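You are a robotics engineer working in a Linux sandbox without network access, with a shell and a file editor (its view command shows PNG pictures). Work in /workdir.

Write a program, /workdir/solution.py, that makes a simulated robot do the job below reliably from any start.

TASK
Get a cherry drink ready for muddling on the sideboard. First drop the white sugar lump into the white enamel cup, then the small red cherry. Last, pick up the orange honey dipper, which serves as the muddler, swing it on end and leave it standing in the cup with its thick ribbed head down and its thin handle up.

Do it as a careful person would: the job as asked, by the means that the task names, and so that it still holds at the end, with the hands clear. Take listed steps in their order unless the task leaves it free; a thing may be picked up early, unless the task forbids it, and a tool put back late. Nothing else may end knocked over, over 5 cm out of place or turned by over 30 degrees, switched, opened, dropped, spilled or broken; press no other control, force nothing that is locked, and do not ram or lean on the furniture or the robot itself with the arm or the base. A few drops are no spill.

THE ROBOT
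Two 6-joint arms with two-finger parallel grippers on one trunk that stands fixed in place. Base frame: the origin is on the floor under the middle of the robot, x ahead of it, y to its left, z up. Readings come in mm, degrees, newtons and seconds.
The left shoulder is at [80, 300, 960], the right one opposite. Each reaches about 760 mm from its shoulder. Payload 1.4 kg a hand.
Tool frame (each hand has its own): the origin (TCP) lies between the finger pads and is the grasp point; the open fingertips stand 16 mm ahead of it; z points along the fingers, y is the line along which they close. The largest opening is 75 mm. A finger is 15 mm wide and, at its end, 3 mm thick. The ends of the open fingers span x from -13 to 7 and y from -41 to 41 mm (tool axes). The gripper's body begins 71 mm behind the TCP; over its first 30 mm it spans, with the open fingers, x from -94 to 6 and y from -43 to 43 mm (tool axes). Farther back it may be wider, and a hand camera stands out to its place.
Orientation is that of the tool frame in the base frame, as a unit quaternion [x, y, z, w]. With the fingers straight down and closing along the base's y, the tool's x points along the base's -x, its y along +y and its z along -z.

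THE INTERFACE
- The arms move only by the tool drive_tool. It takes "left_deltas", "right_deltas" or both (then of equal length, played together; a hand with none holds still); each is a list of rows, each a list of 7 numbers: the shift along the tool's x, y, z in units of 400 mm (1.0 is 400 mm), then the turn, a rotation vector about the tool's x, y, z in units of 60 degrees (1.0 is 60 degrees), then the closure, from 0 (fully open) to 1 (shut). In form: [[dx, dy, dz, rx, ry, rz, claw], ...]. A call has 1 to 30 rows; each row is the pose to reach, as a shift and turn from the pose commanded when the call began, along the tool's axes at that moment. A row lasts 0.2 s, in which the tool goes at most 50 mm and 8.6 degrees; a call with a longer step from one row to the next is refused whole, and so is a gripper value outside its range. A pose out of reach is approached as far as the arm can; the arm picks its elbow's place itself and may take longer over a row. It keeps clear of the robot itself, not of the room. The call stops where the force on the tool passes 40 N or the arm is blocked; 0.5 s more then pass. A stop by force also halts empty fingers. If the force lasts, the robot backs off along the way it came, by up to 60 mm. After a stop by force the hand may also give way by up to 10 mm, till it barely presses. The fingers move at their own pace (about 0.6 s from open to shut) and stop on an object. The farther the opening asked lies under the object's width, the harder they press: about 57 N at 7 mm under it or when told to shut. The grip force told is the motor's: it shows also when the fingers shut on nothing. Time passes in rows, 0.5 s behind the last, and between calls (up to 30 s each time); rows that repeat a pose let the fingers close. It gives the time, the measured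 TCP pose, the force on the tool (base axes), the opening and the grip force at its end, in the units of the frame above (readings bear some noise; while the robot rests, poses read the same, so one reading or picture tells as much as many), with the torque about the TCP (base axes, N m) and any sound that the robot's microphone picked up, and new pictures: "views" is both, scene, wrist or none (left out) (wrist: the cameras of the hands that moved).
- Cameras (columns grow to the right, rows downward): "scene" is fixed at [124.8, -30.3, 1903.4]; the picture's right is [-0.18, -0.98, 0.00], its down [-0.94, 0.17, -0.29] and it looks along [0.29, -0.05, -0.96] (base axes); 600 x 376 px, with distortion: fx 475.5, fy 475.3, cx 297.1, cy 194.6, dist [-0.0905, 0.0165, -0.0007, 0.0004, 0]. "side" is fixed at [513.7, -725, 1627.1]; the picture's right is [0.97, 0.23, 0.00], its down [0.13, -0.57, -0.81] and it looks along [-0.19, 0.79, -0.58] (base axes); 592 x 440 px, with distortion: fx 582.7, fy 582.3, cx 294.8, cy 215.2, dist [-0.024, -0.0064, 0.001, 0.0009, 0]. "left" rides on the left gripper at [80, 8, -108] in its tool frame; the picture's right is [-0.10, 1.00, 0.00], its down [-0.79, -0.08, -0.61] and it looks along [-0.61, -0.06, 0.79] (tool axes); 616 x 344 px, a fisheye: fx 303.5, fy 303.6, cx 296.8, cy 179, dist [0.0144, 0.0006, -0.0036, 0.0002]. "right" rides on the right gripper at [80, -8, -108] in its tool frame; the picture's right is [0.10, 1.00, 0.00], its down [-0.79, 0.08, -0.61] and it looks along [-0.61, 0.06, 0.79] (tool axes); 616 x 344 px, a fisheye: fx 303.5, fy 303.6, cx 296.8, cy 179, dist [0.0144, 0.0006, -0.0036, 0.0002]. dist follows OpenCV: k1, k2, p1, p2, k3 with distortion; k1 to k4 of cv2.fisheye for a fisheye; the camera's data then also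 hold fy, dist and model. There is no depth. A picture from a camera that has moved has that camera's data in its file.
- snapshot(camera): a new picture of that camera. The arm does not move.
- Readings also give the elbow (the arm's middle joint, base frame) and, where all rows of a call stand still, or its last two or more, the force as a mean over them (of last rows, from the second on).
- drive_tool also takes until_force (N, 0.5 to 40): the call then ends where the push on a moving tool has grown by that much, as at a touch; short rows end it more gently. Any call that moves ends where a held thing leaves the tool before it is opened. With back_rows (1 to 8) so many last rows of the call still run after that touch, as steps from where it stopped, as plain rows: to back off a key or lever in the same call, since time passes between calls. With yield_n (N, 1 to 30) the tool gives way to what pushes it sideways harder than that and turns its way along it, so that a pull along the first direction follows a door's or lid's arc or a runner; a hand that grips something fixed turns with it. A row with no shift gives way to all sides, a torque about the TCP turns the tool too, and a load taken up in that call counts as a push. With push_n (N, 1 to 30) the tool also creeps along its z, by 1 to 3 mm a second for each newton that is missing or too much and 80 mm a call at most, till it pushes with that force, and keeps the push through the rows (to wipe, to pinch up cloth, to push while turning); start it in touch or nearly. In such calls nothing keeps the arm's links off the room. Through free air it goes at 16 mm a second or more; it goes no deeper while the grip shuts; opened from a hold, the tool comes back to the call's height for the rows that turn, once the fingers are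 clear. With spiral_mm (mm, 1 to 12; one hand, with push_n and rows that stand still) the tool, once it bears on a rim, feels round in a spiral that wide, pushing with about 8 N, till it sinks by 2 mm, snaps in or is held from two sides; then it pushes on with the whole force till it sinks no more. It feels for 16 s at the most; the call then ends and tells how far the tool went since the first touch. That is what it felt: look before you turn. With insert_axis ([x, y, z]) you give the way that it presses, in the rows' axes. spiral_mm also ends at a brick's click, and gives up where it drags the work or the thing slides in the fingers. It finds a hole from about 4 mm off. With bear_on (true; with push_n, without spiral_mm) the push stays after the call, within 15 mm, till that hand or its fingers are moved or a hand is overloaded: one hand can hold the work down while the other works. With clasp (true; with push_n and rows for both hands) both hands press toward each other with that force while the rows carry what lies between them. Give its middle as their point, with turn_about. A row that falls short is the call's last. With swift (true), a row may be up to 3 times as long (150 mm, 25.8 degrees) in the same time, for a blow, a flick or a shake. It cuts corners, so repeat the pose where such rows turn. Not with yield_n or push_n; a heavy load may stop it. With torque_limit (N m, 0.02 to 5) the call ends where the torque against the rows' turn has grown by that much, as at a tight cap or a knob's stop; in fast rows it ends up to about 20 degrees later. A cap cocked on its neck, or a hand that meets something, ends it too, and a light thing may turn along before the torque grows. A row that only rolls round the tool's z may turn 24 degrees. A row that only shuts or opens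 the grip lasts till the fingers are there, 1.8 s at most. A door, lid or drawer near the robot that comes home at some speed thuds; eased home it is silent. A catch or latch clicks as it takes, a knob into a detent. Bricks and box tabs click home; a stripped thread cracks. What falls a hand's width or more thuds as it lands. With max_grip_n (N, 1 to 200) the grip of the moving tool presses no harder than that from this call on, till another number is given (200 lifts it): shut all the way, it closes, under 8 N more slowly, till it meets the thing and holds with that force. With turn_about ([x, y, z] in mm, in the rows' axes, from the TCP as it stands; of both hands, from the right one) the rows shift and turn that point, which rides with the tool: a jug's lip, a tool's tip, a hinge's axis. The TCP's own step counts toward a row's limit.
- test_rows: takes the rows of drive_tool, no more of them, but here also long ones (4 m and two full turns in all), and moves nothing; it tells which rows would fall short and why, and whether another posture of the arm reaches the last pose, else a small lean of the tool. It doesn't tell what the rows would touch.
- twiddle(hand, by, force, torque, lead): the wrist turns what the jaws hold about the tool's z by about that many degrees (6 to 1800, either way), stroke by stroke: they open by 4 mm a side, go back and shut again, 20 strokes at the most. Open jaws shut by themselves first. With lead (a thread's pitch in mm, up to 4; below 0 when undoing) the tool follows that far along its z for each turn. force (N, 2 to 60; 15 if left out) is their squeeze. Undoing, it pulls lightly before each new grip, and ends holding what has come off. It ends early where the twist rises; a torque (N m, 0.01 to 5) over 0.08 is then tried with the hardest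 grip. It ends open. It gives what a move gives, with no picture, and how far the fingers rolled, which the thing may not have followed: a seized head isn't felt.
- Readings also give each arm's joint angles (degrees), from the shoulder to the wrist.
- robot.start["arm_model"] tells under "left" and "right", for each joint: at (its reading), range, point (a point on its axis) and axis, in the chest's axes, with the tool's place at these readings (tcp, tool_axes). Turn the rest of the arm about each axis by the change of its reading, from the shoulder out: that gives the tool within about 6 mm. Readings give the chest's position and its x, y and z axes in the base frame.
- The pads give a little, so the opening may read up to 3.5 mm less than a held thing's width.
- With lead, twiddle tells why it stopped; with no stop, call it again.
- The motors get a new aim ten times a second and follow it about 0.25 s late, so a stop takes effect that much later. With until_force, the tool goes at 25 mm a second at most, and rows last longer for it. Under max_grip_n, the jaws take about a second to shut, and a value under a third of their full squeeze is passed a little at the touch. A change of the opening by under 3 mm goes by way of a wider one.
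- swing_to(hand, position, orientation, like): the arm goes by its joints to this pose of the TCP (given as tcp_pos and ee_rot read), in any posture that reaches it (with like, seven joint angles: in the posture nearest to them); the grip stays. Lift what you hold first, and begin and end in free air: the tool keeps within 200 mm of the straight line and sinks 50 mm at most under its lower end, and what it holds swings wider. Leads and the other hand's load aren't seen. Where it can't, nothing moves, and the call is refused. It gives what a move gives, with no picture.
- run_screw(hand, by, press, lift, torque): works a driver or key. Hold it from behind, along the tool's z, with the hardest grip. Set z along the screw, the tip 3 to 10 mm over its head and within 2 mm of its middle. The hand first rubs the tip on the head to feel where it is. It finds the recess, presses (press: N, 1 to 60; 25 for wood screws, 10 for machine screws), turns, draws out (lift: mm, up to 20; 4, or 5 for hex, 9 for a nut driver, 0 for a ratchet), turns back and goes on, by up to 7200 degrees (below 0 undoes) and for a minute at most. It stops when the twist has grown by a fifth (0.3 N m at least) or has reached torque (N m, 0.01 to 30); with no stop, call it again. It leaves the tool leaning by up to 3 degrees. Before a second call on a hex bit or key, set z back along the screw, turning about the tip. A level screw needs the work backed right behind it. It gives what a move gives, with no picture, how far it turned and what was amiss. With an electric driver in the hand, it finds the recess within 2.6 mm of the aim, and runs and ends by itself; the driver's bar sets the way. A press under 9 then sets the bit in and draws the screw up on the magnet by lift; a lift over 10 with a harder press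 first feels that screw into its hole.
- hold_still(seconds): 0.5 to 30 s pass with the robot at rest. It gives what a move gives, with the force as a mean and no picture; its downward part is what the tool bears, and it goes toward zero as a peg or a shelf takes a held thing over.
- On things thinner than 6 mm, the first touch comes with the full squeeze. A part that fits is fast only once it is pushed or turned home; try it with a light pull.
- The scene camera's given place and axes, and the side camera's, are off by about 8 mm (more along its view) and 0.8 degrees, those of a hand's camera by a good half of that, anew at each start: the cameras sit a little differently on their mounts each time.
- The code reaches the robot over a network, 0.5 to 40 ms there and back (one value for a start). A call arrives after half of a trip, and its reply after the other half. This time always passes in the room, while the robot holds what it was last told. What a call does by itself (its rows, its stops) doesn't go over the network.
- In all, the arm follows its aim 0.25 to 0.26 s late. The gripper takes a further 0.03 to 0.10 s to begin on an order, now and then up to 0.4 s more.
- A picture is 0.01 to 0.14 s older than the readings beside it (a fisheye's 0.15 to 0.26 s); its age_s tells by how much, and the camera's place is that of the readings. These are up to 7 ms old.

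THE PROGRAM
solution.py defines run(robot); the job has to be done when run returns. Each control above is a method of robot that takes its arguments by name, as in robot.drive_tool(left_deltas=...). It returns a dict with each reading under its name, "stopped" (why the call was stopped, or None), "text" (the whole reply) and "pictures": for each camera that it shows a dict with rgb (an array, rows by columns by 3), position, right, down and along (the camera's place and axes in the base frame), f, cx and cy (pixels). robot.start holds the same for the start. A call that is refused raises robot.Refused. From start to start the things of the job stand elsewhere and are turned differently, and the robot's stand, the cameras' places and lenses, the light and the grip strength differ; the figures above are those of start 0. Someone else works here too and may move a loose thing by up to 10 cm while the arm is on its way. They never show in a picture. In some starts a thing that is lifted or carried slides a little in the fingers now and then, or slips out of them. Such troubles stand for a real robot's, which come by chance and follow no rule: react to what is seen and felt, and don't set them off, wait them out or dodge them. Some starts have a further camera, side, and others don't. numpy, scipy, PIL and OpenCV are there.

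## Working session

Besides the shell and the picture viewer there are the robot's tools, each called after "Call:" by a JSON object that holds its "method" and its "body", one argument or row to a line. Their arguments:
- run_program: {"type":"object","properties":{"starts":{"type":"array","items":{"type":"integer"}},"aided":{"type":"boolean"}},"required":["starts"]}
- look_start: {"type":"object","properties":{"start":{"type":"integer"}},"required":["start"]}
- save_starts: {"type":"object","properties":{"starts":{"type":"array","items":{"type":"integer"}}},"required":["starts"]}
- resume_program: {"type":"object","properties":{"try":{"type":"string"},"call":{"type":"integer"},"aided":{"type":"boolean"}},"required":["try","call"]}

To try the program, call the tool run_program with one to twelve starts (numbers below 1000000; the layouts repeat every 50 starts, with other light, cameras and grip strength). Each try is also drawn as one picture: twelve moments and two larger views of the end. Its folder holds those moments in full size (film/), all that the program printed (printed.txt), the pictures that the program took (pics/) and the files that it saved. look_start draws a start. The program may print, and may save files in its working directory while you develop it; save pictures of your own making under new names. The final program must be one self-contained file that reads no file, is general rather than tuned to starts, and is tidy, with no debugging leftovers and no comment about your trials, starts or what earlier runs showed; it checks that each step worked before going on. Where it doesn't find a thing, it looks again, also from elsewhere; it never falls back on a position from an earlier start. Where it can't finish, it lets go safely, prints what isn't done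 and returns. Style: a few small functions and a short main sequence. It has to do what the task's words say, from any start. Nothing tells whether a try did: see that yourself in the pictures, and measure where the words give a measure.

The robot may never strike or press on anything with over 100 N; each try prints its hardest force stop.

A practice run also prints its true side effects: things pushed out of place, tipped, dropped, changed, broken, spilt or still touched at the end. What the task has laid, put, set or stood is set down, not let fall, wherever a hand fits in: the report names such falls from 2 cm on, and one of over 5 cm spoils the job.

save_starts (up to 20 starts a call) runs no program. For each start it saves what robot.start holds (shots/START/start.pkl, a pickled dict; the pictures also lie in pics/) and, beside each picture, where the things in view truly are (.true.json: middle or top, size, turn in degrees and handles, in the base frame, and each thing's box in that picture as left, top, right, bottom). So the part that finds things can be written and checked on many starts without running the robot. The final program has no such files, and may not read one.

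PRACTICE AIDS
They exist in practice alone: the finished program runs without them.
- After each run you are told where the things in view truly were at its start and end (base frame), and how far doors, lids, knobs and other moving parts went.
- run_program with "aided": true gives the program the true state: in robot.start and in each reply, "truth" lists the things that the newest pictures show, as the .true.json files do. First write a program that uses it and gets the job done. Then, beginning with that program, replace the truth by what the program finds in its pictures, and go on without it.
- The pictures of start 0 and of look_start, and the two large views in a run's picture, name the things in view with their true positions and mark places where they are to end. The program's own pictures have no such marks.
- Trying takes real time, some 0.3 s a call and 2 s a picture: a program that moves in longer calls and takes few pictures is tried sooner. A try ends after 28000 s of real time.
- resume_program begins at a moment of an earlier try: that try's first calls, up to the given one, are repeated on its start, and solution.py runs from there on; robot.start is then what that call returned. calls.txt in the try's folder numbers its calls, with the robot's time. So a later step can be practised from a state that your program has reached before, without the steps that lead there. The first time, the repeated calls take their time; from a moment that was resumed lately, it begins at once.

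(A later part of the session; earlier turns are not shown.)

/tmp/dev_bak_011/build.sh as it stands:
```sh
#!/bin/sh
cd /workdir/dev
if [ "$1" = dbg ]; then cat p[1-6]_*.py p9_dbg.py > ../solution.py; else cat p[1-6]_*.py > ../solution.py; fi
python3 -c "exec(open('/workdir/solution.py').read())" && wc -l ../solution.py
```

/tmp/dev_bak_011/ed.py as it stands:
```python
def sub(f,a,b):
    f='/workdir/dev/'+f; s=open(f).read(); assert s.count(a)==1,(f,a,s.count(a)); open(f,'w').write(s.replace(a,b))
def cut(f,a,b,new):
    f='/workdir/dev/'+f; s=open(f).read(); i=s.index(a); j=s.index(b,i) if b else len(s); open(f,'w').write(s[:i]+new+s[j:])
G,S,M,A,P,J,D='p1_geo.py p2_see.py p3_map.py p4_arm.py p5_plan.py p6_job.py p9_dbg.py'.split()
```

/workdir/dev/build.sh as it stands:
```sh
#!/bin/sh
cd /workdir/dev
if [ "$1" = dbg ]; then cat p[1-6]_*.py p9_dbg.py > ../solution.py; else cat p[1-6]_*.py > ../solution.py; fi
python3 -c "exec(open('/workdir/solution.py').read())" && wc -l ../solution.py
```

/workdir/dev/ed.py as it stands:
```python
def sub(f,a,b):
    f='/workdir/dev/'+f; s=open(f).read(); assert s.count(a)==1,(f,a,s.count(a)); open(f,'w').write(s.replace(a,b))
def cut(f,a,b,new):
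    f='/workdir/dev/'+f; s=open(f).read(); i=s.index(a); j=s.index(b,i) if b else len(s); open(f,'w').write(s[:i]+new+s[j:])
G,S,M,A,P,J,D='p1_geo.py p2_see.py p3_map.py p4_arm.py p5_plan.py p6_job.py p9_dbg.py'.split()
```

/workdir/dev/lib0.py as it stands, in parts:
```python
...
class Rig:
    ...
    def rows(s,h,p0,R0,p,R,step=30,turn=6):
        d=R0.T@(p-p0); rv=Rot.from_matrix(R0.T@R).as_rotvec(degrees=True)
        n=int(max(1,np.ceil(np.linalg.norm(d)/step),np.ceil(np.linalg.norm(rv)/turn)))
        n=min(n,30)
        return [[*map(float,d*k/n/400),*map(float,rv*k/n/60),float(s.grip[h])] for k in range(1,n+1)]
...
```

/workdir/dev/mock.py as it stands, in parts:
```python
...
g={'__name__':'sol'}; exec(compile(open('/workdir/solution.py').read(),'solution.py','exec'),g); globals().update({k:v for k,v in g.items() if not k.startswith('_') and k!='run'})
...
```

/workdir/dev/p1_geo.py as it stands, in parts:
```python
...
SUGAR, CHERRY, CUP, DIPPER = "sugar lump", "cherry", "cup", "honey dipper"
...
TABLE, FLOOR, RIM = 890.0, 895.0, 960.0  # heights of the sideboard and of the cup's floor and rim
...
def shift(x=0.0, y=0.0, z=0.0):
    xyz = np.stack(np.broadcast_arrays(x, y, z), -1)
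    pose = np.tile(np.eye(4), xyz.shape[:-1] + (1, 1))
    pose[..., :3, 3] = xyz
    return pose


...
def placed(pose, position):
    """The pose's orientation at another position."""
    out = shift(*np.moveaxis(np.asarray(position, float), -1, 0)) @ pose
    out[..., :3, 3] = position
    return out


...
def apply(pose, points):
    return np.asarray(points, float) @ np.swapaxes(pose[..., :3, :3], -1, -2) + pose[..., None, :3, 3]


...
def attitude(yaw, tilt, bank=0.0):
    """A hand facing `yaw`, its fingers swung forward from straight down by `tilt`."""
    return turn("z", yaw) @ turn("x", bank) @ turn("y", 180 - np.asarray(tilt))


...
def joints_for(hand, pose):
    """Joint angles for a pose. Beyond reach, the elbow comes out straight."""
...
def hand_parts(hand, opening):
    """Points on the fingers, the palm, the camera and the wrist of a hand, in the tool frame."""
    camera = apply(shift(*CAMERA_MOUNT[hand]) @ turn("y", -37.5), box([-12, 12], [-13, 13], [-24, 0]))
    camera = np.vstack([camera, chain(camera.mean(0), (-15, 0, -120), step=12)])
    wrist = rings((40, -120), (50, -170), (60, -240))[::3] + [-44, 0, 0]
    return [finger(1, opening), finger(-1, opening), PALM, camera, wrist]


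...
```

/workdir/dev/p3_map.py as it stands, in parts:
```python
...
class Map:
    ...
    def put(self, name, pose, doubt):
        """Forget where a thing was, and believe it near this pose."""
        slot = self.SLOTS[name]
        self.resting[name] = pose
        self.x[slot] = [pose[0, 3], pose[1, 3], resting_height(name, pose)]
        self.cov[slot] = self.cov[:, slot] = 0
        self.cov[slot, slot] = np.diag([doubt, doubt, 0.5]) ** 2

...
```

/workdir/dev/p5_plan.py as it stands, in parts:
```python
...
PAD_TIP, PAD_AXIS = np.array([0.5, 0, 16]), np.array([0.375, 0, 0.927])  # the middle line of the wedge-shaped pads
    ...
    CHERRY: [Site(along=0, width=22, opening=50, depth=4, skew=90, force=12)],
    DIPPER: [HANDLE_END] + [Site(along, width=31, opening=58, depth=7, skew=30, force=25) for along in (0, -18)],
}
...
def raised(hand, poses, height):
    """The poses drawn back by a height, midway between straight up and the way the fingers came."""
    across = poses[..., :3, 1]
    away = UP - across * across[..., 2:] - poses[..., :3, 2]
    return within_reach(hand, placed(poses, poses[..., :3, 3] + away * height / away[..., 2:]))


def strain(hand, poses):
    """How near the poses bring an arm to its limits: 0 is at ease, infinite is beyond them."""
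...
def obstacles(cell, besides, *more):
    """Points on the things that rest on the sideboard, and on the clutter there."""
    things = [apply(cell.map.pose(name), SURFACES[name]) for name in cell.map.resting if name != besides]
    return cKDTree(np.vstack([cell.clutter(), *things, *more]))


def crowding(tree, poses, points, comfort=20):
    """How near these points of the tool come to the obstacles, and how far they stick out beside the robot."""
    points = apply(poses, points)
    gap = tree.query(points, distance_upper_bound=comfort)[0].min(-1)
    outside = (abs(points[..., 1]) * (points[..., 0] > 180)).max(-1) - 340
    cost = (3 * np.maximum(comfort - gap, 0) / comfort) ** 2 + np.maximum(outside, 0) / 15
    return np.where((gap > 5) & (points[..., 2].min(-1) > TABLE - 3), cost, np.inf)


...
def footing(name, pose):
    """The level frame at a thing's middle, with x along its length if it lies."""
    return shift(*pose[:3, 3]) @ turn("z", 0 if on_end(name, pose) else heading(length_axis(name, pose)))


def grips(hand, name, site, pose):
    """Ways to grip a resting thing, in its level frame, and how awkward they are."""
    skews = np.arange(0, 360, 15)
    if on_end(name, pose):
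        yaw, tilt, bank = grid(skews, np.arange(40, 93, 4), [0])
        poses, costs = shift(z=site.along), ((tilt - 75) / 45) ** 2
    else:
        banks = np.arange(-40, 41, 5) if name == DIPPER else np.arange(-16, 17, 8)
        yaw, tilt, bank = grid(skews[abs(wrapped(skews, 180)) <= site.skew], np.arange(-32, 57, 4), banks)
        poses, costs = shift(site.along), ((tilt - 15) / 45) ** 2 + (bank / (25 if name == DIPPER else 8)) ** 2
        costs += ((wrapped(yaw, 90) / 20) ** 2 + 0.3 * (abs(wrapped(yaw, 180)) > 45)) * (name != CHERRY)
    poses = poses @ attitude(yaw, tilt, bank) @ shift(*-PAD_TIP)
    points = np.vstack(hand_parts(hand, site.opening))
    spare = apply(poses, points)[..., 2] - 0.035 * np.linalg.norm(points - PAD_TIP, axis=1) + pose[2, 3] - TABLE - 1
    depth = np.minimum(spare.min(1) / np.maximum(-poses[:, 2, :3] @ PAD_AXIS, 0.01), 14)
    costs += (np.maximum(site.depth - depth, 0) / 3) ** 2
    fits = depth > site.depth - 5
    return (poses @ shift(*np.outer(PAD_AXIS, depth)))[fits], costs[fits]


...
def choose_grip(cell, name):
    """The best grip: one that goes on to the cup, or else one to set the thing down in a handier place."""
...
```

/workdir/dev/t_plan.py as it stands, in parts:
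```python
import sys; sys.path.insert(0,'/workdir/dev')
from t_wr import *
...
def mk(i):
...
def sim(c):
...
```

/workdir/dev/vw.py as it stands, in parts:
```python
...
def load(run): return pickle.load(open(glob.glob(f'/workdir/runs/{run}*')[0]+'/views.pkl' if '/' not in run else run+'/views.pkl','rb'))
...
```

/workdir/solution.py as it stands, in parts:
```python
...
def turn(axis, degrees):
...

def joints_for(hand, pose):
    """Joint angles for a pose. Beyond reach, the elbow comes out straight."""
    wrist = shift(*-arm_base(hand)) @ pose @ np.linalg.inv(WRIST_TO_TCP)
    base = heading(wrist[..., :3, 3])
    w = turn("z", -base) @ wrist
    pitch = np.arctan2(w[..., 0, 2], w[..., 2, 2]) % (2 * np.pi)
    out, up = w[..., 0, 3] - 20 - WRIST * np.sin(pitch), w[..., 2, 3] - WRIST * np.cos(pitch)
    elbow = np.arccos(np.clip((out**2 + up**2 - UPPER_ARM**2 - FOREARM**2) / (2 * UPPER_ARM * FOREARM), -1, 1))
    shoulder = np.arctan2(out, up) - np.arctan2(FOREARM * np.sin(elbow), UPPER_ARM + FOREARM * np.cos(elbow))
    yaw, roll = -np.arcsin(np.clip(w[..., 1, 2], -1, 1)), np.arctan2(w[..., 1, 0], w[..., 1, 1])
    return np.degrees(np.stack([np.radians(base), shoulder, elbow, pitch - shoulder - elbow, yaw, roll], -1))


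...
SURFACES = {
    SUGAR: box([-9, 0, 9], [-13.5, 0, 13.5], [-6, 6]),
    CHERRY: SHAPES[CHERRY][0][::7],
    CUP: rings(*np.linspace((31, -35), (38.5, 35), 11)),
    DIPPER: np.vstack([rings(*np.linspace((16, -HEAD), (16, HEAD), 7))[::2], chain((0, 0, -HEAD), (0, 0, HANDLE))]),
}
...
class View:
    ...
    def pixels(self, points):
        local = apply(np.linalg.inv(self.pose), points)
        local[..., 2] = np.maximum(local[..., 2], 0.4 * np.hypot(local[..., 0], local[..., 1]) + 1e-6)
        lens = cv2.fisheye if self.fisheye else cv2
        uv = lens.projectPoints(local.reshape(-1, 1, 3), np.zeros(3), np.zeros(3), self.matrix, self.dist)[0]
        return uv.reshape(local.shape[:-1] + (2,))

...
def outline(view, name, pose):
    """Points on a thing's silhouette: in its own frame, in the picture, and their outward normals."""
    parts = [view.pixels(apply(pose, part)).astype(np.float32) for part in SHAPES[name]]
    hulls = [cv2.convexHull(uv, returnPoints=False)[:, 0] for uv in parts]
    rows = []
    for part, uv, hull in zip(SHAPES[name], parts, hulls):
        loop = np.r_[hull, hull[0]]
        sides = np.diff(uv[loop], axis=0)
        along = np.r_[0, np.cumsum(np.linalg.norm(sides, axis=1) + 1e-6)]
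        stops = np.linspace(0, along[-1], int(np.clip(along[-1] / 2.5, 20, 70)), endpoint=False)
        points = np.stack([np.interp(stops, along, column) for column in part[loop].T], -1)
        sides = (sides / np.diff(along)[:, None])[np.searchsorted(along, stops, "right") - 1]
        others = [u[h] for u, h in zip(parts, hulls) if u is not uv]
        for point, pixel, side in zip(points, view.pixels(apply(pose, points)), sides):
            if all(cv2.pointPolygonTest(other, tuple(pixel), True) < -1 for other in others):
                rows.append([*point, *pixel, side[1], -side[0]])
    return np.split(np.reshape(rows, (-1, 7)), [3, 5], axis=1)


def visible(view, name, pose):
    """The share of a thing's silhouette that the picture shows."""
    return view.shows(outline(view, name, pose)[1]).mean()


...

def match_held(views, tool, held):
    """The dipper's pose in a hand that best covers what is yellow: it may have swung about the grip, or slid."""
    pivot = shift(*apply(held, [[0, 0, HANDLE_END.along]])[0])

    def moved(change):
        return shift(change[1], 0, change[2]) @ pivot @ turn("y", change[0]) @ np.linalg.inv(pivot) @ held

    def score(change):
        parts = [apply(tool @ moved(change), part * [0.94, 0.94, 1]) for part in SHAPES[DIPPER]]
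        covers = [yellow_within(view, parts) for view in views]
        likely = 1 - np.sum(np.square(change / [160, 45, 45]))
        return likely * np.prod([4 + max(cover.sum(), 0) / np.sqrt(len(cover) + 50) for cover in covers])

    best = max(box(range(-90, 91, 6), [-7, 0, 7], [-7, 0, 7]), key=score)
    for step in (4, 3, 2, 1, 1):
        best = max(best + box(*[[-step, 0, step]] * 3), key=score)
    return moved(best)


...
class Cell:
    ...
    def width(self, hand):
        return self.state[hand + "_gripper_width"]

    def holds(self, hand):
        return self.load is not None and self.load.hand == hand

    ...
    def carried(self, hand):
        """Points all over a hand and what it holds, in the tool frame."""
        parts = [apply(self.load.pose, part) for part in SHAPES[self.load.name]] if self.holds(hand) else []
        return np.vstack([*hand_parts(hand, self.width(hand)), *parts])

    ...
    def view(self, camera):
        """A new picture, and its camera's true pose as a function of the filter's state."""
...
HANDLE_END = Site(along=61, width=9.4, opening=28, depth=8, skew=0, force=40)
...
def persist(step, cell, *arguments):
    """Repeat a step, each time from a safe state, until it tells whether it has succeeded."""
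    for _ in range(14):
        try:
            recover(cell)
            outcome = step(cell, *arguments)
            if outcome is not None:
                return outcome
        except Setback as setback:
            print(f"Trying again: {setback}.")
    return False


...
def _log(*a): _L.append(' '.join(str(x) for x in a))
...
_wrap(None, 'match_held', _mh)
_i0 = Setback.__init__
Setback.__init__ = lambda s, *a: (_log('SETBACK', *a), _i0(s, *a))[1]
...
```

```bash
cd /workdir && cat > /tmp/t.py <<'E'
import sys; sys.path.insert(0,'/workdir/dev')
from t_plan import *
np.set_printoptions(precision=1,suppress=True,linewidth=160)
def brute(c):
    pose=c.map.pose(DIPPER); F=footing(DIPPER,pose); tree=obstacles(c,DIPPER); rng=np.random.default_rng(0); N=300000
    al,yaw,tilt,bank=rng.uniform(-24,70,N),rng.uniform(-180,180,N),rng.uniform(10,66,N),rng.uniform(-55,55,N)
    P=shift(al)@attitude(yaw,tilt,bank)@shift(*-PAD_TIP)
    k=joints_for('right',F@P)[:,2]>12; P,al,yaw,tilt,bank=[a[k] for a in(P,al,yaw,tilt,bank)]
    pts=np.vstack(hand_parts('right',54)); sp=(P[:,2]@np.c_[pts,np.ones(len(pts))].T-.035*np.linalg.norm(pts-PAD_TIP,axis=1)).min(1)+pose[2,3]-TABLE-1
    d=np.minimum(sp/np.maximum(-P[:,2,:3]@PAD_AXIS,.01),5); P=F@P@shift(*np.outer(PAD_AXIS,d)); k=(d>1)&np.isfinite(strain('right',P)); P,al,yaw,tilt,bank,d=[a[k] for a in(P,al,yaw,tilt,bank,d)]
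    gap=np.min([tree.query(apply(Q,pts[::2]),distance_upper_bound=30)[0].min(-1) for Q in(P,raised('right',P,40))],0)
    skew=np.degrees(np.arcsin(abs(P[:,:3,1]@pose[:3,2]))); el=joints_for('right',P)[:,2]
    R=np.c_[al,yaw,tilt,bank,d,skew,el,np.minimum(gap,30)]; R=R[gap>4]; print(len(P),len(R)); print('along yaw tilt bank depth skew elbow gap'); print(R[np.argsort(R[:,5]-R[:,7]-.3*R[:,6])][:8])
c,v=mk(9); brute(c)
c,v=mk(16); c.map.put(DIPPER,placed(c.map.pose(DIPPER),[737,-190,906]),1); brute(c)
E
python3 /tmp/t.py
```

```text
817 329
along yaw tilt bank depth skew elbow gap
[[-0.7  9.4 46.6 18.4  1.   8.9 18.3  4.4]
 [11.7 13.6 52.3 15.   2.6 13.1 24.6  6.7]
 [ 7.8 11.8 53.  10.1  5.  11.6 16.3  7.3]
 [11.3 13.5 51.4 14.1  3.1 13.1 19.5  7. ]
 [-3.7 14.8 51.3 11.6  4.6 14.4 25.5  4.3]
 [ 6.6 19.8 52.3 16.   2.1 19.  32.3  5.8]
 [ 5.2 18.6 54.2  3.3  4.1 18.6 19.4  8.2]
 [-2.6 18.  53.5  6.3  5.  17.9 26.3  5.2]]
335 335
along yaw tilt bank depth skew elbow gap
[[ 14.1 -36.4  52.4 -17.3   1.3  34.5  17.5  30. ]
 [ 16.2 -40.   53.9 -17.2   1.3  37.9  25.6  30. ]
 [  0.4 -39.   51.6 -17.    1.5  37.   20.7  30. ]
 [ 12.3 -38.3  53.8 -14.8   2.6  36.8  18.7  30. ]
 [-11.6 -40.2  54.8 -14.    2.   38.8  28.1  29.1]
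 [ 11.5 -38.4  54.8 -13.1   2.3  37.2  18.8  30. ]
 [-13.6 -38.6  48.7 -17.8   1.2  36.4  14.6  30. ]
 [  3.2 -37.8  54.3 -12.1   4.   36.8  14.3  30. ]]
```

```bash
cd /workdir && cat > /tmp/e.py <<'E'
import sys; sys.path.insert(0,'/workdir/dev')
from ed import *
sub(P,"opening=58, depth=7, skew=30, force=25) for along in (0, -18)]","opening=60, depth=7, skew=40, force=25) for along in (0, -14)]")
sub(P,"    skews = np.arange(0, 360, 15)\n","    skews = np.arange(0, 360, 10 if name == DIPPER else 15)\n")
sub(P,"np.where((gap > 5) &","np.where((gap > 3) &")
E
python3 /tmp/e.py; dev/build.sh dbg; python3 - <<'E'
import sys; sys.path.insert(0,'/workdir/dev')
from t_plan import *
c,v=mk(9); t=time.time(); print(sim(c),time.time()-t)
c,v=mk(16); c.map.put(DIPPER,placed(c.map.pose(DIPPER),[737,-190,906]),1); print(sim(c))
c,v=mk(9); pose=c.map.pose(DIPPER); g=choose_grip(c,DIPPER); tree=obstacles(c,DIPPER)
print([tree.query(apply(g.pose,p))[0].min().round() for p in hand_parts('right',60)],[apply(g.pose,p)[:,2].min().round() for p in hand_parts('right',60)])
E
export OMP_NUM_THREADS=1 OPENBLAS_NUM_THREADS=1; (python3 dev/mock.py 0-2,9 movecup,slipche,swing > /tmp/m1.txt 2>&1 &  python3 dev/mock.py 3-6 movesug,sliphon,slipsug,up > /tmp/m2.txt 2>&1; wait); cut -c1-500 /tmp/m1.txt /tmp/m2.txt
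```

```text
1311 ../solution.py
l c2.4 t20 b0 e82 | r c2.1 t48 b0 e40 | r*-14 c18.9 t52 b10 e37 ->(460,-90) r c0.7 t-16 b5 e62 | 2.951511859893799
l c1.5 t20 b0 e74 | l c1.9 t40 b0 e58 | FAIL no hand can get at the honey dipper |
[np.float64(32.0), np.float64(4.0), np.float64(4.0), np.float64(3.0), np.float64(33.0)] [np.float64(903.0), np.float64(892.0), np.float64(942.0), np.float64(900.0), np.float64(988.0)]
0 OK  31s moved cup; sug in r12 z945; che slip; che in r12 z947; swing39; set z913 t89; hon in r10 z897 t1 | Trying again: the cup is not where it was. / Trying again:         the held thing left. / 
1 BAD 13s moved cup; sug in r13 z950 | : no hand can get at the cherry. / Trying again: no hand can get at the cherry. / Trying again: no hand can get at the cherry. / Trying again: no hand can get at the cherry. / Trying again: no hand can get at the cherry. / Trying again: no hand can get at the cherry. / Trying again: no hand can get at the cherry. / Trying again: no hand can get at the cherry. / Trying again: no hand can get at the cherry. / Trying again: no hand can get at the cherry. / Not
2 OK  32s moved cup; sug in r13 z945; che slip; che in r12 z948; swing34; HIT cup; set z912 t89; hon in r10 z895 t1 | Trying again: the cup is not where it was. / Trying again:         the held thing left. / 
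9 OK  41s moved cup; sug in r12 z957; che slip; che in r13 z947; HIT hon; HIT cup; set z903 t0; swing-21; hon in r9 z895 t0 | Trying again: the cup is not where it was. / Trying again:         the held thing left. / Trying again: the fingers missed the honey dipper. / Trying again: the fingers missed the honey dipper. / Trying again: the fingers missed the honey dipper. / Trying again: the fingers missed the honey dipper. / 
3 OK  26s moved sug; sug in r13 z945; che in r13 z948; hon slip; hon in r9 z895 t0 | Trying again: the sugar lump is not where it was. / Trying again:         the held thing left. / 
4 OK  34s moved sug; sug slip; sug in r10 z952; che in r11 z955; set z903 t-0; hon slip; hon in r10 z895 t1 | Trying again: the sugar lump is not where it was. / Trying again:         the held thing left. / Trying again:         the held thing left. / 
5 OK  27s moved sug; sug slip; sug in r7 z965; che in r10 z961; hon slip; hon in r8 z897 t0 | Trying again: the sugar lump is not where it was. / Trying again:         the held thing left. / Trying again:         the held thing left. / 
numpy/_core/fromnumeric.py:3860: RuntimeWarning: Mean of empty slice.
  return _methods._mean(a, axis=axis, dtype=dtype,
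numpy/_core/_methods.py:144: RuntimeWarning: invalid value encountered in divide
  ret = ret.dtype.type(ret / rcount)
6 OK  24s moved sug; sug slip; sug in r9 z963; che in r10 z967; hon slip; hon in r9 z896 t0 | Trying again: the sugar lump is not where it was. / Trying again:         the held thing left. / Trying again:         the held thing left. / 
```

```bash
cd /workdir && cat > /tmp/e.py <<'E'
import sys; sys.path.insert(0,'/workdir/dev')
from ed import *
cut(S,"        others = [u[h]","def visible",'''        others = [u[h] for u, h in zip(parts, hulls) if u is not uv]
        for point, pixel, side in zip(points, view.pixels(apply(pose, points)), sides):
            if not rows or all(cv2.pointPolygonTest(other, tuple(pixel), True) < -1 for other in others):
                rows.append([*point, *pixel, side[1], -side[0]])
    return np.split(np.array(rows), [3, 5], axis=1)


''')
cut(S,"    pivot = shift(*apply(held","    def score",'''
''')
sub(S,"apply(tool @ moved(change), part","apply(tool @ slipped(held, *change), part")
sub(S,"    return moved(best)","    return slipped(held, *best)")
sub(S,'''def match_held(''','''def slipped(held, swing, x=0.0, z=0.0):
    """The dipper's pose in a hand after it has swung about the gripped end of its handle, and slid."""
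    pivot = shift(*apply(held, [[0, 0, HANDLE_END.along]])[0])
    return shift(x, 0, z) @ pivot @ turn("y", swing) @ np.linalg.inv(pivot) @ held


def match_held(''')
sub(S,'''best covers what is yellow: it may have swung about the grip, or slid."""
''','''best covers what is yellow in the pictures."""''')
cut(A,'''        """Points all over a hand''',"    def joints",'''        """Points all over a hand and wherever its load may hang, in the tool frame."""
        parts = hand_parts(hand, self.width(hand))
        if self.holds(hand):
            swings = (-35, 0, 35) if self.load.grip.site == HANDLE_END else (0,)
            parts += [apply(slipped(self.load.pose, swing), SURFACES[self.load.name]) for swing in swings]
        return np.vstack(parts)

''')
sub(J,"except Setback as setback:","except (Setback, ValueError) as setback:")
sub(D,"_i0 = Setback","_p0 = print\ndef print(*a):\n    e = _sys.exc_info()[1]\n    if e is not None and not isinstance(e, Setback): _log(_tb.format_exc())\n    _p0(*a)\n_i0 = Setback")
E
python3 /tmp/e.py; dev/build.sh dbg; grep -n -A8 "def match_held" solution.py;  python3 dev/mock.py 2 movecup,slipche,swing | cut -c1-300
```

```text
1320 ../solution.py
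358:def match_held(views, tool, held):
359-    """The dipper's pose in a hand that best covers what is yellow in the pictures."""
360-    def score(change):
361-        parts = [apply(tool @ slipped(held, *change), part * [0.94, 0.94, 1]) for part in SHAPES[DIPPER]]
362-        covers = [yellow_within(view, parts) for view in views]
363-        likely = 1 - np.sum(np.square(change / [160, 45, 45]))
364-        return likely * np.prod([4 + max(cover.sum(), 0) / np.sqrt(len(cover) + 50) for cover in covers])
365-
366-    best = max(box(range(-90, 91, 6), [-7, 0, 7], [-7, 0, 7]), key=score)Traceback (most recent call last):
  File "/workdir/dev/mock.py", line 98, in <module>
    print(i,'OK ' if m.inside==[SUGAR,CHERRY,DIPPER] else 'BAD','%.0fs'%(time.time()-t),'; '.join(m.notes),'|',out.getvalue().replace('\n',' / ')[-500:],flush=True)
    ~~~~~^^^^^^^^^^^^^^^^^^^^^^^^^^^^^^^^^^^^^^^^^^^^^^^^^^^^^^^^^^^^^^^^^^^^^^^^^^^^^^^^^^^^^^^^^^^^^^^^^^^^^^^^^^^^^^^^^^^^^^^^^^^^^^^^^^^^^^^^^^^^^^^^^^^^^^^^^^^
TypeError: print() got an unexpected keyword argument 'flush'
```

```bash
cd /workdir && cat dev/p9_dbg.py && cat dev/build.sh && wc -l dev/p*.py
```

```text
# ======== development only
import pickle as _pickle, sys as _sys, traceback as _tb, time as _time
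_L, _V, _PIC = [], [], [0]
_NM = {'sugar lump': SUGAR, 'cherry': CHERRY, 'enamel cup': CUP, 'honey dipper': DIPPER}
_TRUTH, _PREV = {}, {}
def _log(*a): _L.append(' '.join(str(x) for x in a))
def _r(v, n=1): return '(' + ' '.join('%.*f' % (n, x) for x in np.ravel(v)) + ')'
def _stack():
    f, out = _sys._getframe(2), []
    while f and len(out) < 6:
        if f.f_code.co_name not in ('drive', 'follow', 'w', 'run', '_run', 'put_in_cup', 'persist', '<genexpr>', 'view', 'call', '<module>'): out.append(f.f_code.co_name)
        if f.f_code.co_name == 'run': break
        f = f.f_back
    return '<'.join(out[:3])
class _Robot:
    def __init__(s, r): s.r, s.start, s.Refused, s.n = r, r.start, r.Refused, 0
    def __getattr__(s, k):
        def call(**kw):
            o = getattr(s.r, k)(**kw); s.n += 1; _PIC[0] = s.n
            for t in o.get('truth') or []:
                if t['name'] in _NM: _TRUTH[_NM[t['name']]] = t
            return o
        return call
def _wrap(owner, name, after):
    f = getattr(owner, name) if owner else globals()[name]
    def w(*a, **k):
        o = f(*a, **k); after(o, *a, **k); return o
    setattr(owner, name, w) if owner else globals().__setitem__(name, w)
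def _drive(o, c, h, path, **k):
    P = c.pose(h); low = apply(P, c.carried(h))[:, 2].min() - TABLE
    _log('#%d t%.0f' % (_PIC[0], c.state['time_s']), _stack(), h[0], 'n%d' % len(path), 'at', _r(P[:3, 3], 0), 'err', _r(difference(path[-1], P)), 'lead', _r(difference(c.read(h), pose_at(h, c.aim[h]))[:3], 0), 'el%.0f' % c.joints(h)[2], 'low %.1f' % low, 'F', _r(c.state[h + '_ft_force'], 0), 'w', c.width(h), c.state[h + '_grasp_force'], k or '', 'STOP ' + o[8:90] if o else '')
    if separation(path[-1], P) > 16 and not o: _log('   SHORT', [l for l in c.state['text'].split('\n') if not l.startswith(('left_', 'right_', 'chest', 'time_s'))][:3], _r(joints_for(h, P), 0), _r(joints_for(h, path[-1]), 0), c.state[h + '_joint angles'])
_wrap(Cell, 'drive', _drive)
def _view(o, c, cam, **k):
    o[0].k = len(_V)
    _V.append(dict(n=_PIC[0], cam=cam, where=_stack(), picture=c.state['pictures'][cam], pose=o[0].pose.copy(), hidden=o[0].hidden.copy(), truth=dict(_TRUTH), seen=[],
                   map={n: c.map.pose(n) for n in c.map.resting}, tool={h: c.pose(h) for h in HANDS}, width={h: c.width(h) for h in HANDS}, load=tuple(c.load)[:3] if c.load else None))
    _log('#%d view%d' % (_PIC[0], len(_V) - 1), cam, _stack(), 'T:' + ' '.join(n[:3] + _r(t['centre'] + [t['tilt'], t['foot_top_z'][0]], 0) for n, t in _TRUTH.items() if _PREV.get(n) != t['centre']))
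    _PREV.update({n: t['centre'] for n, t in _TRUTH.items()})
_wrap(Cell, 'view', _view)
_s0 = Map.sighted
def _sighted(m, name, seen, view, cp):
    e = -1
    if name in m.resting:
        C = cp(m.x); ray = C[:3, :3] @ view.pose[:3, :3].T @ (seen.pose[:3, 3] - view.pose[:3, 3]); e = np.linalg.norm(np.cross(unit(ray), m.pose(name)[:3, 3] - C[:3, 3]))
    o = _s0(m, name, seen, view, cp); _V[view.k]['seen'].append((name, np.linalg.inv(view.pose) @ seen.pose, seen.support))
    _L[-1] += ' | %s%s e%.1f s%.2f%s' % (_V[view.k]['cam'][0].upper(), name[:3], e, seen.support, '' if o else ' NEW%s' % _r(m.pose(name)[:2, 3], 0)); return o
Map.sighted = _sighted
_wrap(Cell, 'look', lambda o, c, *a: c.missing and _log('   MISSING', c.missing))
_wrap(None, 'choose_grip', lambda g, c, n: _log('PLAN', n, g.hand, 'direct' if g.direct else 'relay', g.site.along, 'cost %.1f tilt %.0f bank %.0f' % (g.cost, np.degrees(np.arctan2(-g.pose[2, 0], -g.pose[2, 2])), np.degrees(np.arcsin(g.pose[2, 1]))), _r(joints_for(g.hand, g.pose), 0)))
_wrap(None, 'calibrate', lambda o, c, h: _log('CAL', h, _r(c.camera_offset[h]), _r(c.map.x[Map.SLOTS[h]])))
_wrap(None, 'front_edge', lambda o, v: _log('FRONT', o))
_wrap(None, 'cherry_side', lambda o, *a: _L.append(_L.pop() + ' side' + _r(o)))
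def _mh(o, views, tool, held):
    for tag, H in (('was', held), ('fit', o)):
        _L[-1] += ' | HELD %s ang %.1f grip%s foot%s' % (tag, np.degrees(np.arctan2(-H[2, 2], -H[0, 2])), _r(apply(H, [[0, 0, 61]]), 0), _r(apply(tool @ H, [[0, 0, -26]]) - _V[-1]['map'].get(CUP, np.eye(4))[:3, 3] * [1, 1, 0], 0))
    for d in _V[-2:]: d['load'] = (d['load'][0], DIPPER, o)
_wrap(None, 'match_held', _mh)
_p0 = print
def print(*a):
    e = _sys.exc_info()[1]
    if e is not None and not isinstance(e, Setback): _log(_tb.format_exc())
    _p0(*a)
_i0 = Setback.__init__
Setback.__init__ = lambda s, *a: (_log('SETBACK', *a), _i0(s, *a))[1]
_run = run
def run(robot):
    t0 = _time.process_time()
    try: _run(_Robot(robot))
    except Exception:
        _log(_tb.format_exc()); print(_tb.format_exc()[-700:])
    finally:
        _log('CPU %.0f' % (_time.process_time() - t0))
        open('log.txt', 'w').write('\n'.join(_L) + '\n'); _pickle.dump(_V, open('views.pkl', 'wb'))
#!/bin/sh
cd /workdir/dev
if [ "$1" = dbg ]; then cat p[1-6]_*.py p9_dbg.py > ../solution.py; else cat p[1-6]_*.py > ../solution.py; fi
python3 -c "exec(open('/workdir/solution.py').read())" && wc -l ../solution.py
  199 dev/p1_geo.py
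  254 dev/p2_see.py
   68 dev/p3_map.py
  209 dev/p4_arm.py
  232 dev/p5_plan.py
  282 dev/p6_job.py
   76 dev/p9_dbg.py
 1320 total
```

```bash
cd /workdir && sed -i 's/^def print(\*a):/def print(*a, **k):/; s/^    _p0(\*a)$/    _p0(*a, **k)/' dev/p9_dbg.py && sh dev/build.sh dbg && cat dev/p1_geo.py dev/p3_map.py
```

```text
1320 ../solution.py
"""Drop the sugar lump and the cherry into the cup, then stand the honey dipper in it, head down.

Units are mm, degrees and newtons. A pose is a 4x4 matrix in the base frame, and most
functions take whole arrays of poses. The arms and cameras are not quite where they are
read, so a Kalman filter learns their errors along with the places of the things.
"""
from collections import namedtuple

import cv2
import numpy as np
from scipy.ndimage import binary_erosion, binary_opening, gaussian_filter1d, map_coordinates
from scipy.optimize import least_squares
from scipy.spatial import cKDTree
from scipy.spatial.transform import Rotation

SUGAR, CHERRY, CUP, DIPPER = "sugar lump", "cherry", "cup", "honey dipper"
HANDS = ("left", "right")
SIDE, OTHER = {"left": 1, "right": -1}, {"left": "right", "right": "left"}
UP = np.array([0.0, 0.0, 1.0])
TABLE, FLOOR, RIM = 890.0, 895.0, 960.0  # heights of the sideboard and of the cup's floor and rim
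DEPTH = 450.0  # of the sideboard, from its front edge to the wall
WORK_AREA = np.array([[290.0, -450.0], [900.0, 450.0]])


# ---------------------------------------------------------------- poses and kinematics

def shift(x=0.0, y=0.0, z=0.0):
    xyz = np.stack(np.broadcast_arrays(x, y, z), -1)
    pose = np.tile(np.eye(4), xyz.shape[:-1] + (1, 1))
    pose[..., :3, 3] = xyz
    return pose


def turn(axis, degrees):
    a = np.radians(degrees)
    i, j = {"x": (1, 2), "y": (2, 0), "z": (0, 1)}[axis]
    pose = np.tile(np.eye(4), np.shape(a) + (1, 1))
    pose[..., i, i] = pose[..., j, j] = np.cos(a)
    pose[..., j, i], pose[..., i, j] = np.sin(a), -np.sin(a)
    return pose


def placed(pose, position):
    """The pose's orientation at another position."""
    out = shift(*np.moveaxis(np.asarray(position, float), -1, 0)) @ pose
    out[..., :3, 3] = position
    return out


def nudged(pose, change):
    """The pose shifted by change[:3] and turned about its origin by the rotation vector change[3:]."""
    out = pose.copy()
    out[:3, :3] = Rotation.from_rotvec(change[3:], degrees=True).as_matrix() @ pose[:3, :3]
    out[:3, 3] += change[:3]
    return out


def difference(start, end):
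    """The change that nudges one pose into another."""
    spin = Rotation.from_matrix(end[:3, :3] @ start[:3, :3].T).as_rotvec(degrees=True)
    return np.r_[end[:3, 3] - start[:3, 3], spin]


def apply(pose, points):
    return np.asarray(points, float) @ np.swapaxes(pose[..., :3, :3], -1, -2) + pose[..., None, :3, 3]


def grid(*axes):
    return [a.ravel() for a in np.meshgrid(*axes, indexing="ij")]


def unit(vector):
    return vector / np.linalg.norm(vector, axis=-1, keepdims=True)


def heading(vector):
    return np.degrees(np.arctan2(vector[..., 1], vector[..., 0]))


def wrapped(degrees, period=360):
    return (degrees + period / 2) % period - period / 2


def attitude(yaw, tilt, bank=0.0):
    """A hand facing `yaw`, its fingers swung forward from straight down by `tilt`."""
    return turn("z", yaw) @ turn("x", bank) @ turn("y", 180 - np.asarray(tilt))


UPPER_ARM, FOREARM, WRIST = 264.0, 252.3, 74.0
WRIST_TO_TCP = shift(44, 0, 166)
JOINT_RANGE = np.array([[-100, -60, 14, -74, -88, -118], [100, 110, 161, 101.7, 88, 118]])


def arm_base(hand):
    return np.array([60.0, 300.0 * SIDE[hand], 960.0])


def home(hand):
    """Where the wrist of an idle arm stays."""
    return np.array([210.0, 290.0 * SIDE[hand], 1215.0])


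def pose_at(hand, joints):
    base, shoulder, elbow, pitch, yaw, roll = np.moveaxis(joints, -1, 0)
    return (shift(*arm_base(hand)) @ turn("z", base) @ shift(20) @ turn("y", shoulder) @ shift(z=UPPER_ARM)
            @ turn("y", elbow) @ shift(z=FOREARM) @ turn("y", pitch) @ shift(z=WRIST)
            @ turn("x", yaw) @ turn("z", roll) @ WRIST_TO_TCP)


def joints_for(hand, pose):
    """Joint angles for a pose. Beyond reach, the elbow comes out straight."""
    wrist = shift(*-arm_base(hand)) @ pose @ np.linalg.inv(WRIST_TO_TCP)
    base = heading(wrist[..., :3, 3])
    w = turn("z", -base) @ wrist
    pitch = np.arctan2(w[..., 0, 2], w[..., 2, 2]) % (2 * np.pi)
    out, up = w[..., 0, 3] - 20 - WRIST * np.sin(pitch), w[..., 2, 3] - WRIST * np.cos(pitch)
    elbow = np.arccos(np.clip((out**2 + up**2 - UPPER_ARM**2 - FOREARM**2) / (2 * UPPER_ARM * FOREARM), -1, 1))
    shoulder = np.arctan2(out, up) - np.arctan2(FOREARM * np.sin(elbow), UPPER_ARM + FOREARM * np.cos(elbow))
    yaw, roll = -np.arcsin(np.clip(w[..., 1, 2], -1, 1)), np.arctan2(w[..., 1, 0], w[..., 1, 1])
    return np.degrees(np.stack([np.radians(base), shoulder, elbow, pitch - shoulder - elbow, yaw, roll], -1))


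# ---------------------------------------------------------------- shapes

def rings(*sections):
    """Points on circles round the z axis, each given as (radius, z)."""
    a = np.radians(np.arange(0, 360, 12))
    return np.vstack([np.c_[r * np.cos(a), r * np.sin(a), np.full(len(a), z)] for r, z in sections])


def box(xs, ys, zs):
    return np.stack(grid(xs, ys, zs), -1).astype(float)


def chain(*corners, step=7):
    """Points along the lines from corner to corner."""
    corners = np.array(corners, float)
    return np.vstack([np.linspace(a, b, int(np.linalg.norm(b - a) / step) + 2) for a, b in zip(corners, corners[1:])])


HEAD, HANDLE = 26.0, 74.0  # from the middle of the dipper's head to the head's faces, and to the handle's end
SHAPES = {  # convex parts
    SUGAR: [box([-9, 9], [-13.5, 13.5], [-6, 6])],
    CHERRY: [rings(*[(11.2 * np.cos(a), 10.5 * np.sin(a)) for a in np.linspace(-1.4, 1.4, 13)])],
    CUP: [rings((32, -35), (39.7, 35))],
    DIPPER: [rings((16.2, -HEAD), (16.2, HEAD)), rings((4.7, HEAD), (4.7, HANDLE))],
}
SURFACES = {
    SUGAR: box([-9, 0, 9], [-13.5, 0, 13.5], [-6, 6]),
    CHERRY: SHAPES[CHERRY][0][::7],
    CUP: rings(*np.linspace((31, -35), (38.5, 35), 11)),
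    DIPPER: np.vstack([rings(*np.linspace((16, -HEAD), (16, HEAD), 7))[::2], chain((0, 0, -HEAD), (0, 0, HANDLE))]),
}
POSTURES = {  # the ways a thing can rest on the sideboard
    SUGAR: [turn("z", a) @ lie for lie in (np.eye(4), turn("y", 90), turn("x", 90)) for a in range(0, 180, 15)],
    CHERRY: [np.eye(4)],
    CUP: [np.eye(4)],
    DIPPER: [turn("z", a) @ turn("y", 90) for a in range(0, 360, 10)] + [np.eye(4)],
}
ABOVE_CUP = rings((45, 50), (55, 85))  # where the handle of the dipper shows, in the cup's frame
CELLS = np.stack(np.meshgrid(*[np.arange(*span, 7) for span in WORK_AREA.T], TABLE + 15, indexing="ij"), -1)[:, :, 0]


def resting_height(name, pose):
    return TABLE - np.min(SHAPES[name][0] @ pose[2, :3])


def on_end(name, pose):
    return name == DIPPER and pose[2, 2] > 0.7


def finger(side, opening):
    """Points along the edges of one finger, in the tool frame."""
    pad = chain((6, 0, -68), (6, 0, 16), (-5, 0, 16), (-58, 0, -36), (-97, 0, -52), (-97, 0, -68))
    back = chain((6, 26, -68), (6, 26, -55), (6, 7, -3), (6, 3, 16), (-5, 3, 16), (-58, 12, -40), (-97, 20, -55))
    ribs = chain((6, 7, -3), (-24, 5, -3), (6, 13, -20), (-42, 9, -20), (6, 19, -36), (-58, 12, -40), (6, 26, -55), step=10)
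    return (np.vstack([pad, back, ribs]) + [0, opening / 2, 0]) * [1, side, 1]


PALM = box(np.linspace(-94, 6, 7), np.linspace(-45, 45, 7), [-69, -100])
CAMERA_MOUNT = {hand: np.array([80.0, 8.0 * SIDE[hand], -108.0]) for hand in HANDS}
FINGERTIP = np.array([5.5, 1.7, 15.5])  # the corner that a hand's camera sees outermost, from the pad's plane


def hand_parts(hand, opening):
    """Points on the fingers, the palm, the camera and the wrist of a hand, in the tool frame."""
    camera = apply(shift(*CAMERA_MOUNT[hand]) @ turn("y", -37.5), box([-12, 12], [-13, 13], [-24, 0]))
    camera = np.vstack([camera, chain(camera.mean(0), (-15, 0, -120), step=12)])
    wrist = rings((40, -120), (50, -170), (60, -240))[::3] + [-44, 0, 0]
    return [finger(1, opening), finger(-1, opening), PALM, camera, wrist]


def links(hand, pose):
    """The corners of boxes round the upper arm, the forearm and the wrist's link."""
    base, *bends = joints_for(hand, pose)[:4]
    ends = [shift(*arm_base(hand)) @ turn("z", base) @ shift(20)]
    for bend, length in zip(bends, (UPPER_ARM, FOREARM, WRIST)):
        ends.append(ends[-1] @ turn("y", bend) @ shift(z=length))
    return [apply(np.array(pair), box(*[[-42, 42]] * 3)).reshape(-1, 3) for pair in zip(ends, ends[1:])]


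# ---------------------------------------------------------------- what is where

class Map:
    """A Kalman filter over the arms' joint errors, the scene camera's errors and the things' places."""

    SLOTS = {"left": slice(0, 6), "right": slice(6, 12), "scene": slice(12, 18),
             SUGAR: slice(18, 21), CHERRY: slice(21, 24), CUP: slice(24, 27), DIPPER: slice(27, 30)}

    def __init__(self):
        self.x = np.r_[np.zeros(18), [600, 0, 925] * 4]
        self.cov = np.diag(np.r_[[1.5] * 12, [9] * 3, [0.7] * 3, [0] * 12] ** 2)
        self.resting = {}  # the things known to rest on the sideboard, with their orientations

    def true(self, part, read, x=None):
        """The true pose of a hand or of the scene camera that is read at this pose."""
        error = (self.x if x is None else x)[self.SLOTS[part]]
        if part not in HANDS:
            return nudged(read, error)
        joints = joints_for(part, read)
        return pose_at(part, joints + error) @ np.linalg.inv(pose_at(part, joints)) @ read

    def pose(self, name):
        return placed(self.resting.get(name, np.eye(4)), self.x[self.SLOTS[name]])

    def put(self, name, pose, doubt):
        """Forget where a thing was, and believe it near this pose."""
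        slot = self.SLOTS[name]
        self.resting[name] = pose
        self.x[slot] = [pose[0, 3], pose[1, 3], resting_height(name, pose)]
        self.cov[slot] = self.cov[:, slot] = 0
        self.cov[slot, slot] = np.diag([doubt, doubt, 0.5]) ** 2

    def loosen(self, part, spread):
        self.cov[self.SLOTS[part], self.SLOTS[part]] += np.diag(np.square(spread))

    def update(self, predict, measured, noise):
        """Take in a measurement, unless it is too far from what predict(x) expects."""
        expected = predict(self.x)
        slopes = np.transpose([predict(self.x + step) - expected for step in np.eye(len(self.x)) / 100]) * 100
        weight = np.linalg.inv(slopes @ self.cov @ slopes.T + noise)
        surprise = measured - expected
        if surprise @ weight @ surprise > 25:
            return False
        gain = self.cov @ slopes.T @ weight
        self.x += gain @ surprise
        self.cov -= gain @ slopes @ self.cov
        return True

    def sighted(self, name, seen, view, camera_pose):
        """Take in a sighting from a camera whose pose is camera_pose(x). Tells if the thing is where it was."""
        slot, distance = self.SLOTS[name], view.range_to(seen.pose)
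        local = apply(np.linalg.inv(view.pose), [seen.pose[:3, 3]])[0]
        across = (0.5 + 0.002 * distance) / seen.support * (1.5 if name == CHERRY else 1)
        noise = across**2 * np.eye(3) + np.outer(local, local) * (0.025 if name == CUP else 0.2) ** 2

        def predict(x):
            return apply(np.linalg.inv(camera_pose(x)), [x[slot]])[0]

        if name in self.resting:
            self.resting[name], self.x[slot][2] = seen.pose, resting_height(name, seen.pose)
            self.loosen(name, [0.3, 0.3, 0])
            if self.update(predict, local, noise):
                return True
        self.put(name, seen.pose, 60)
        self.update(predict, local, noise)
        return False
```

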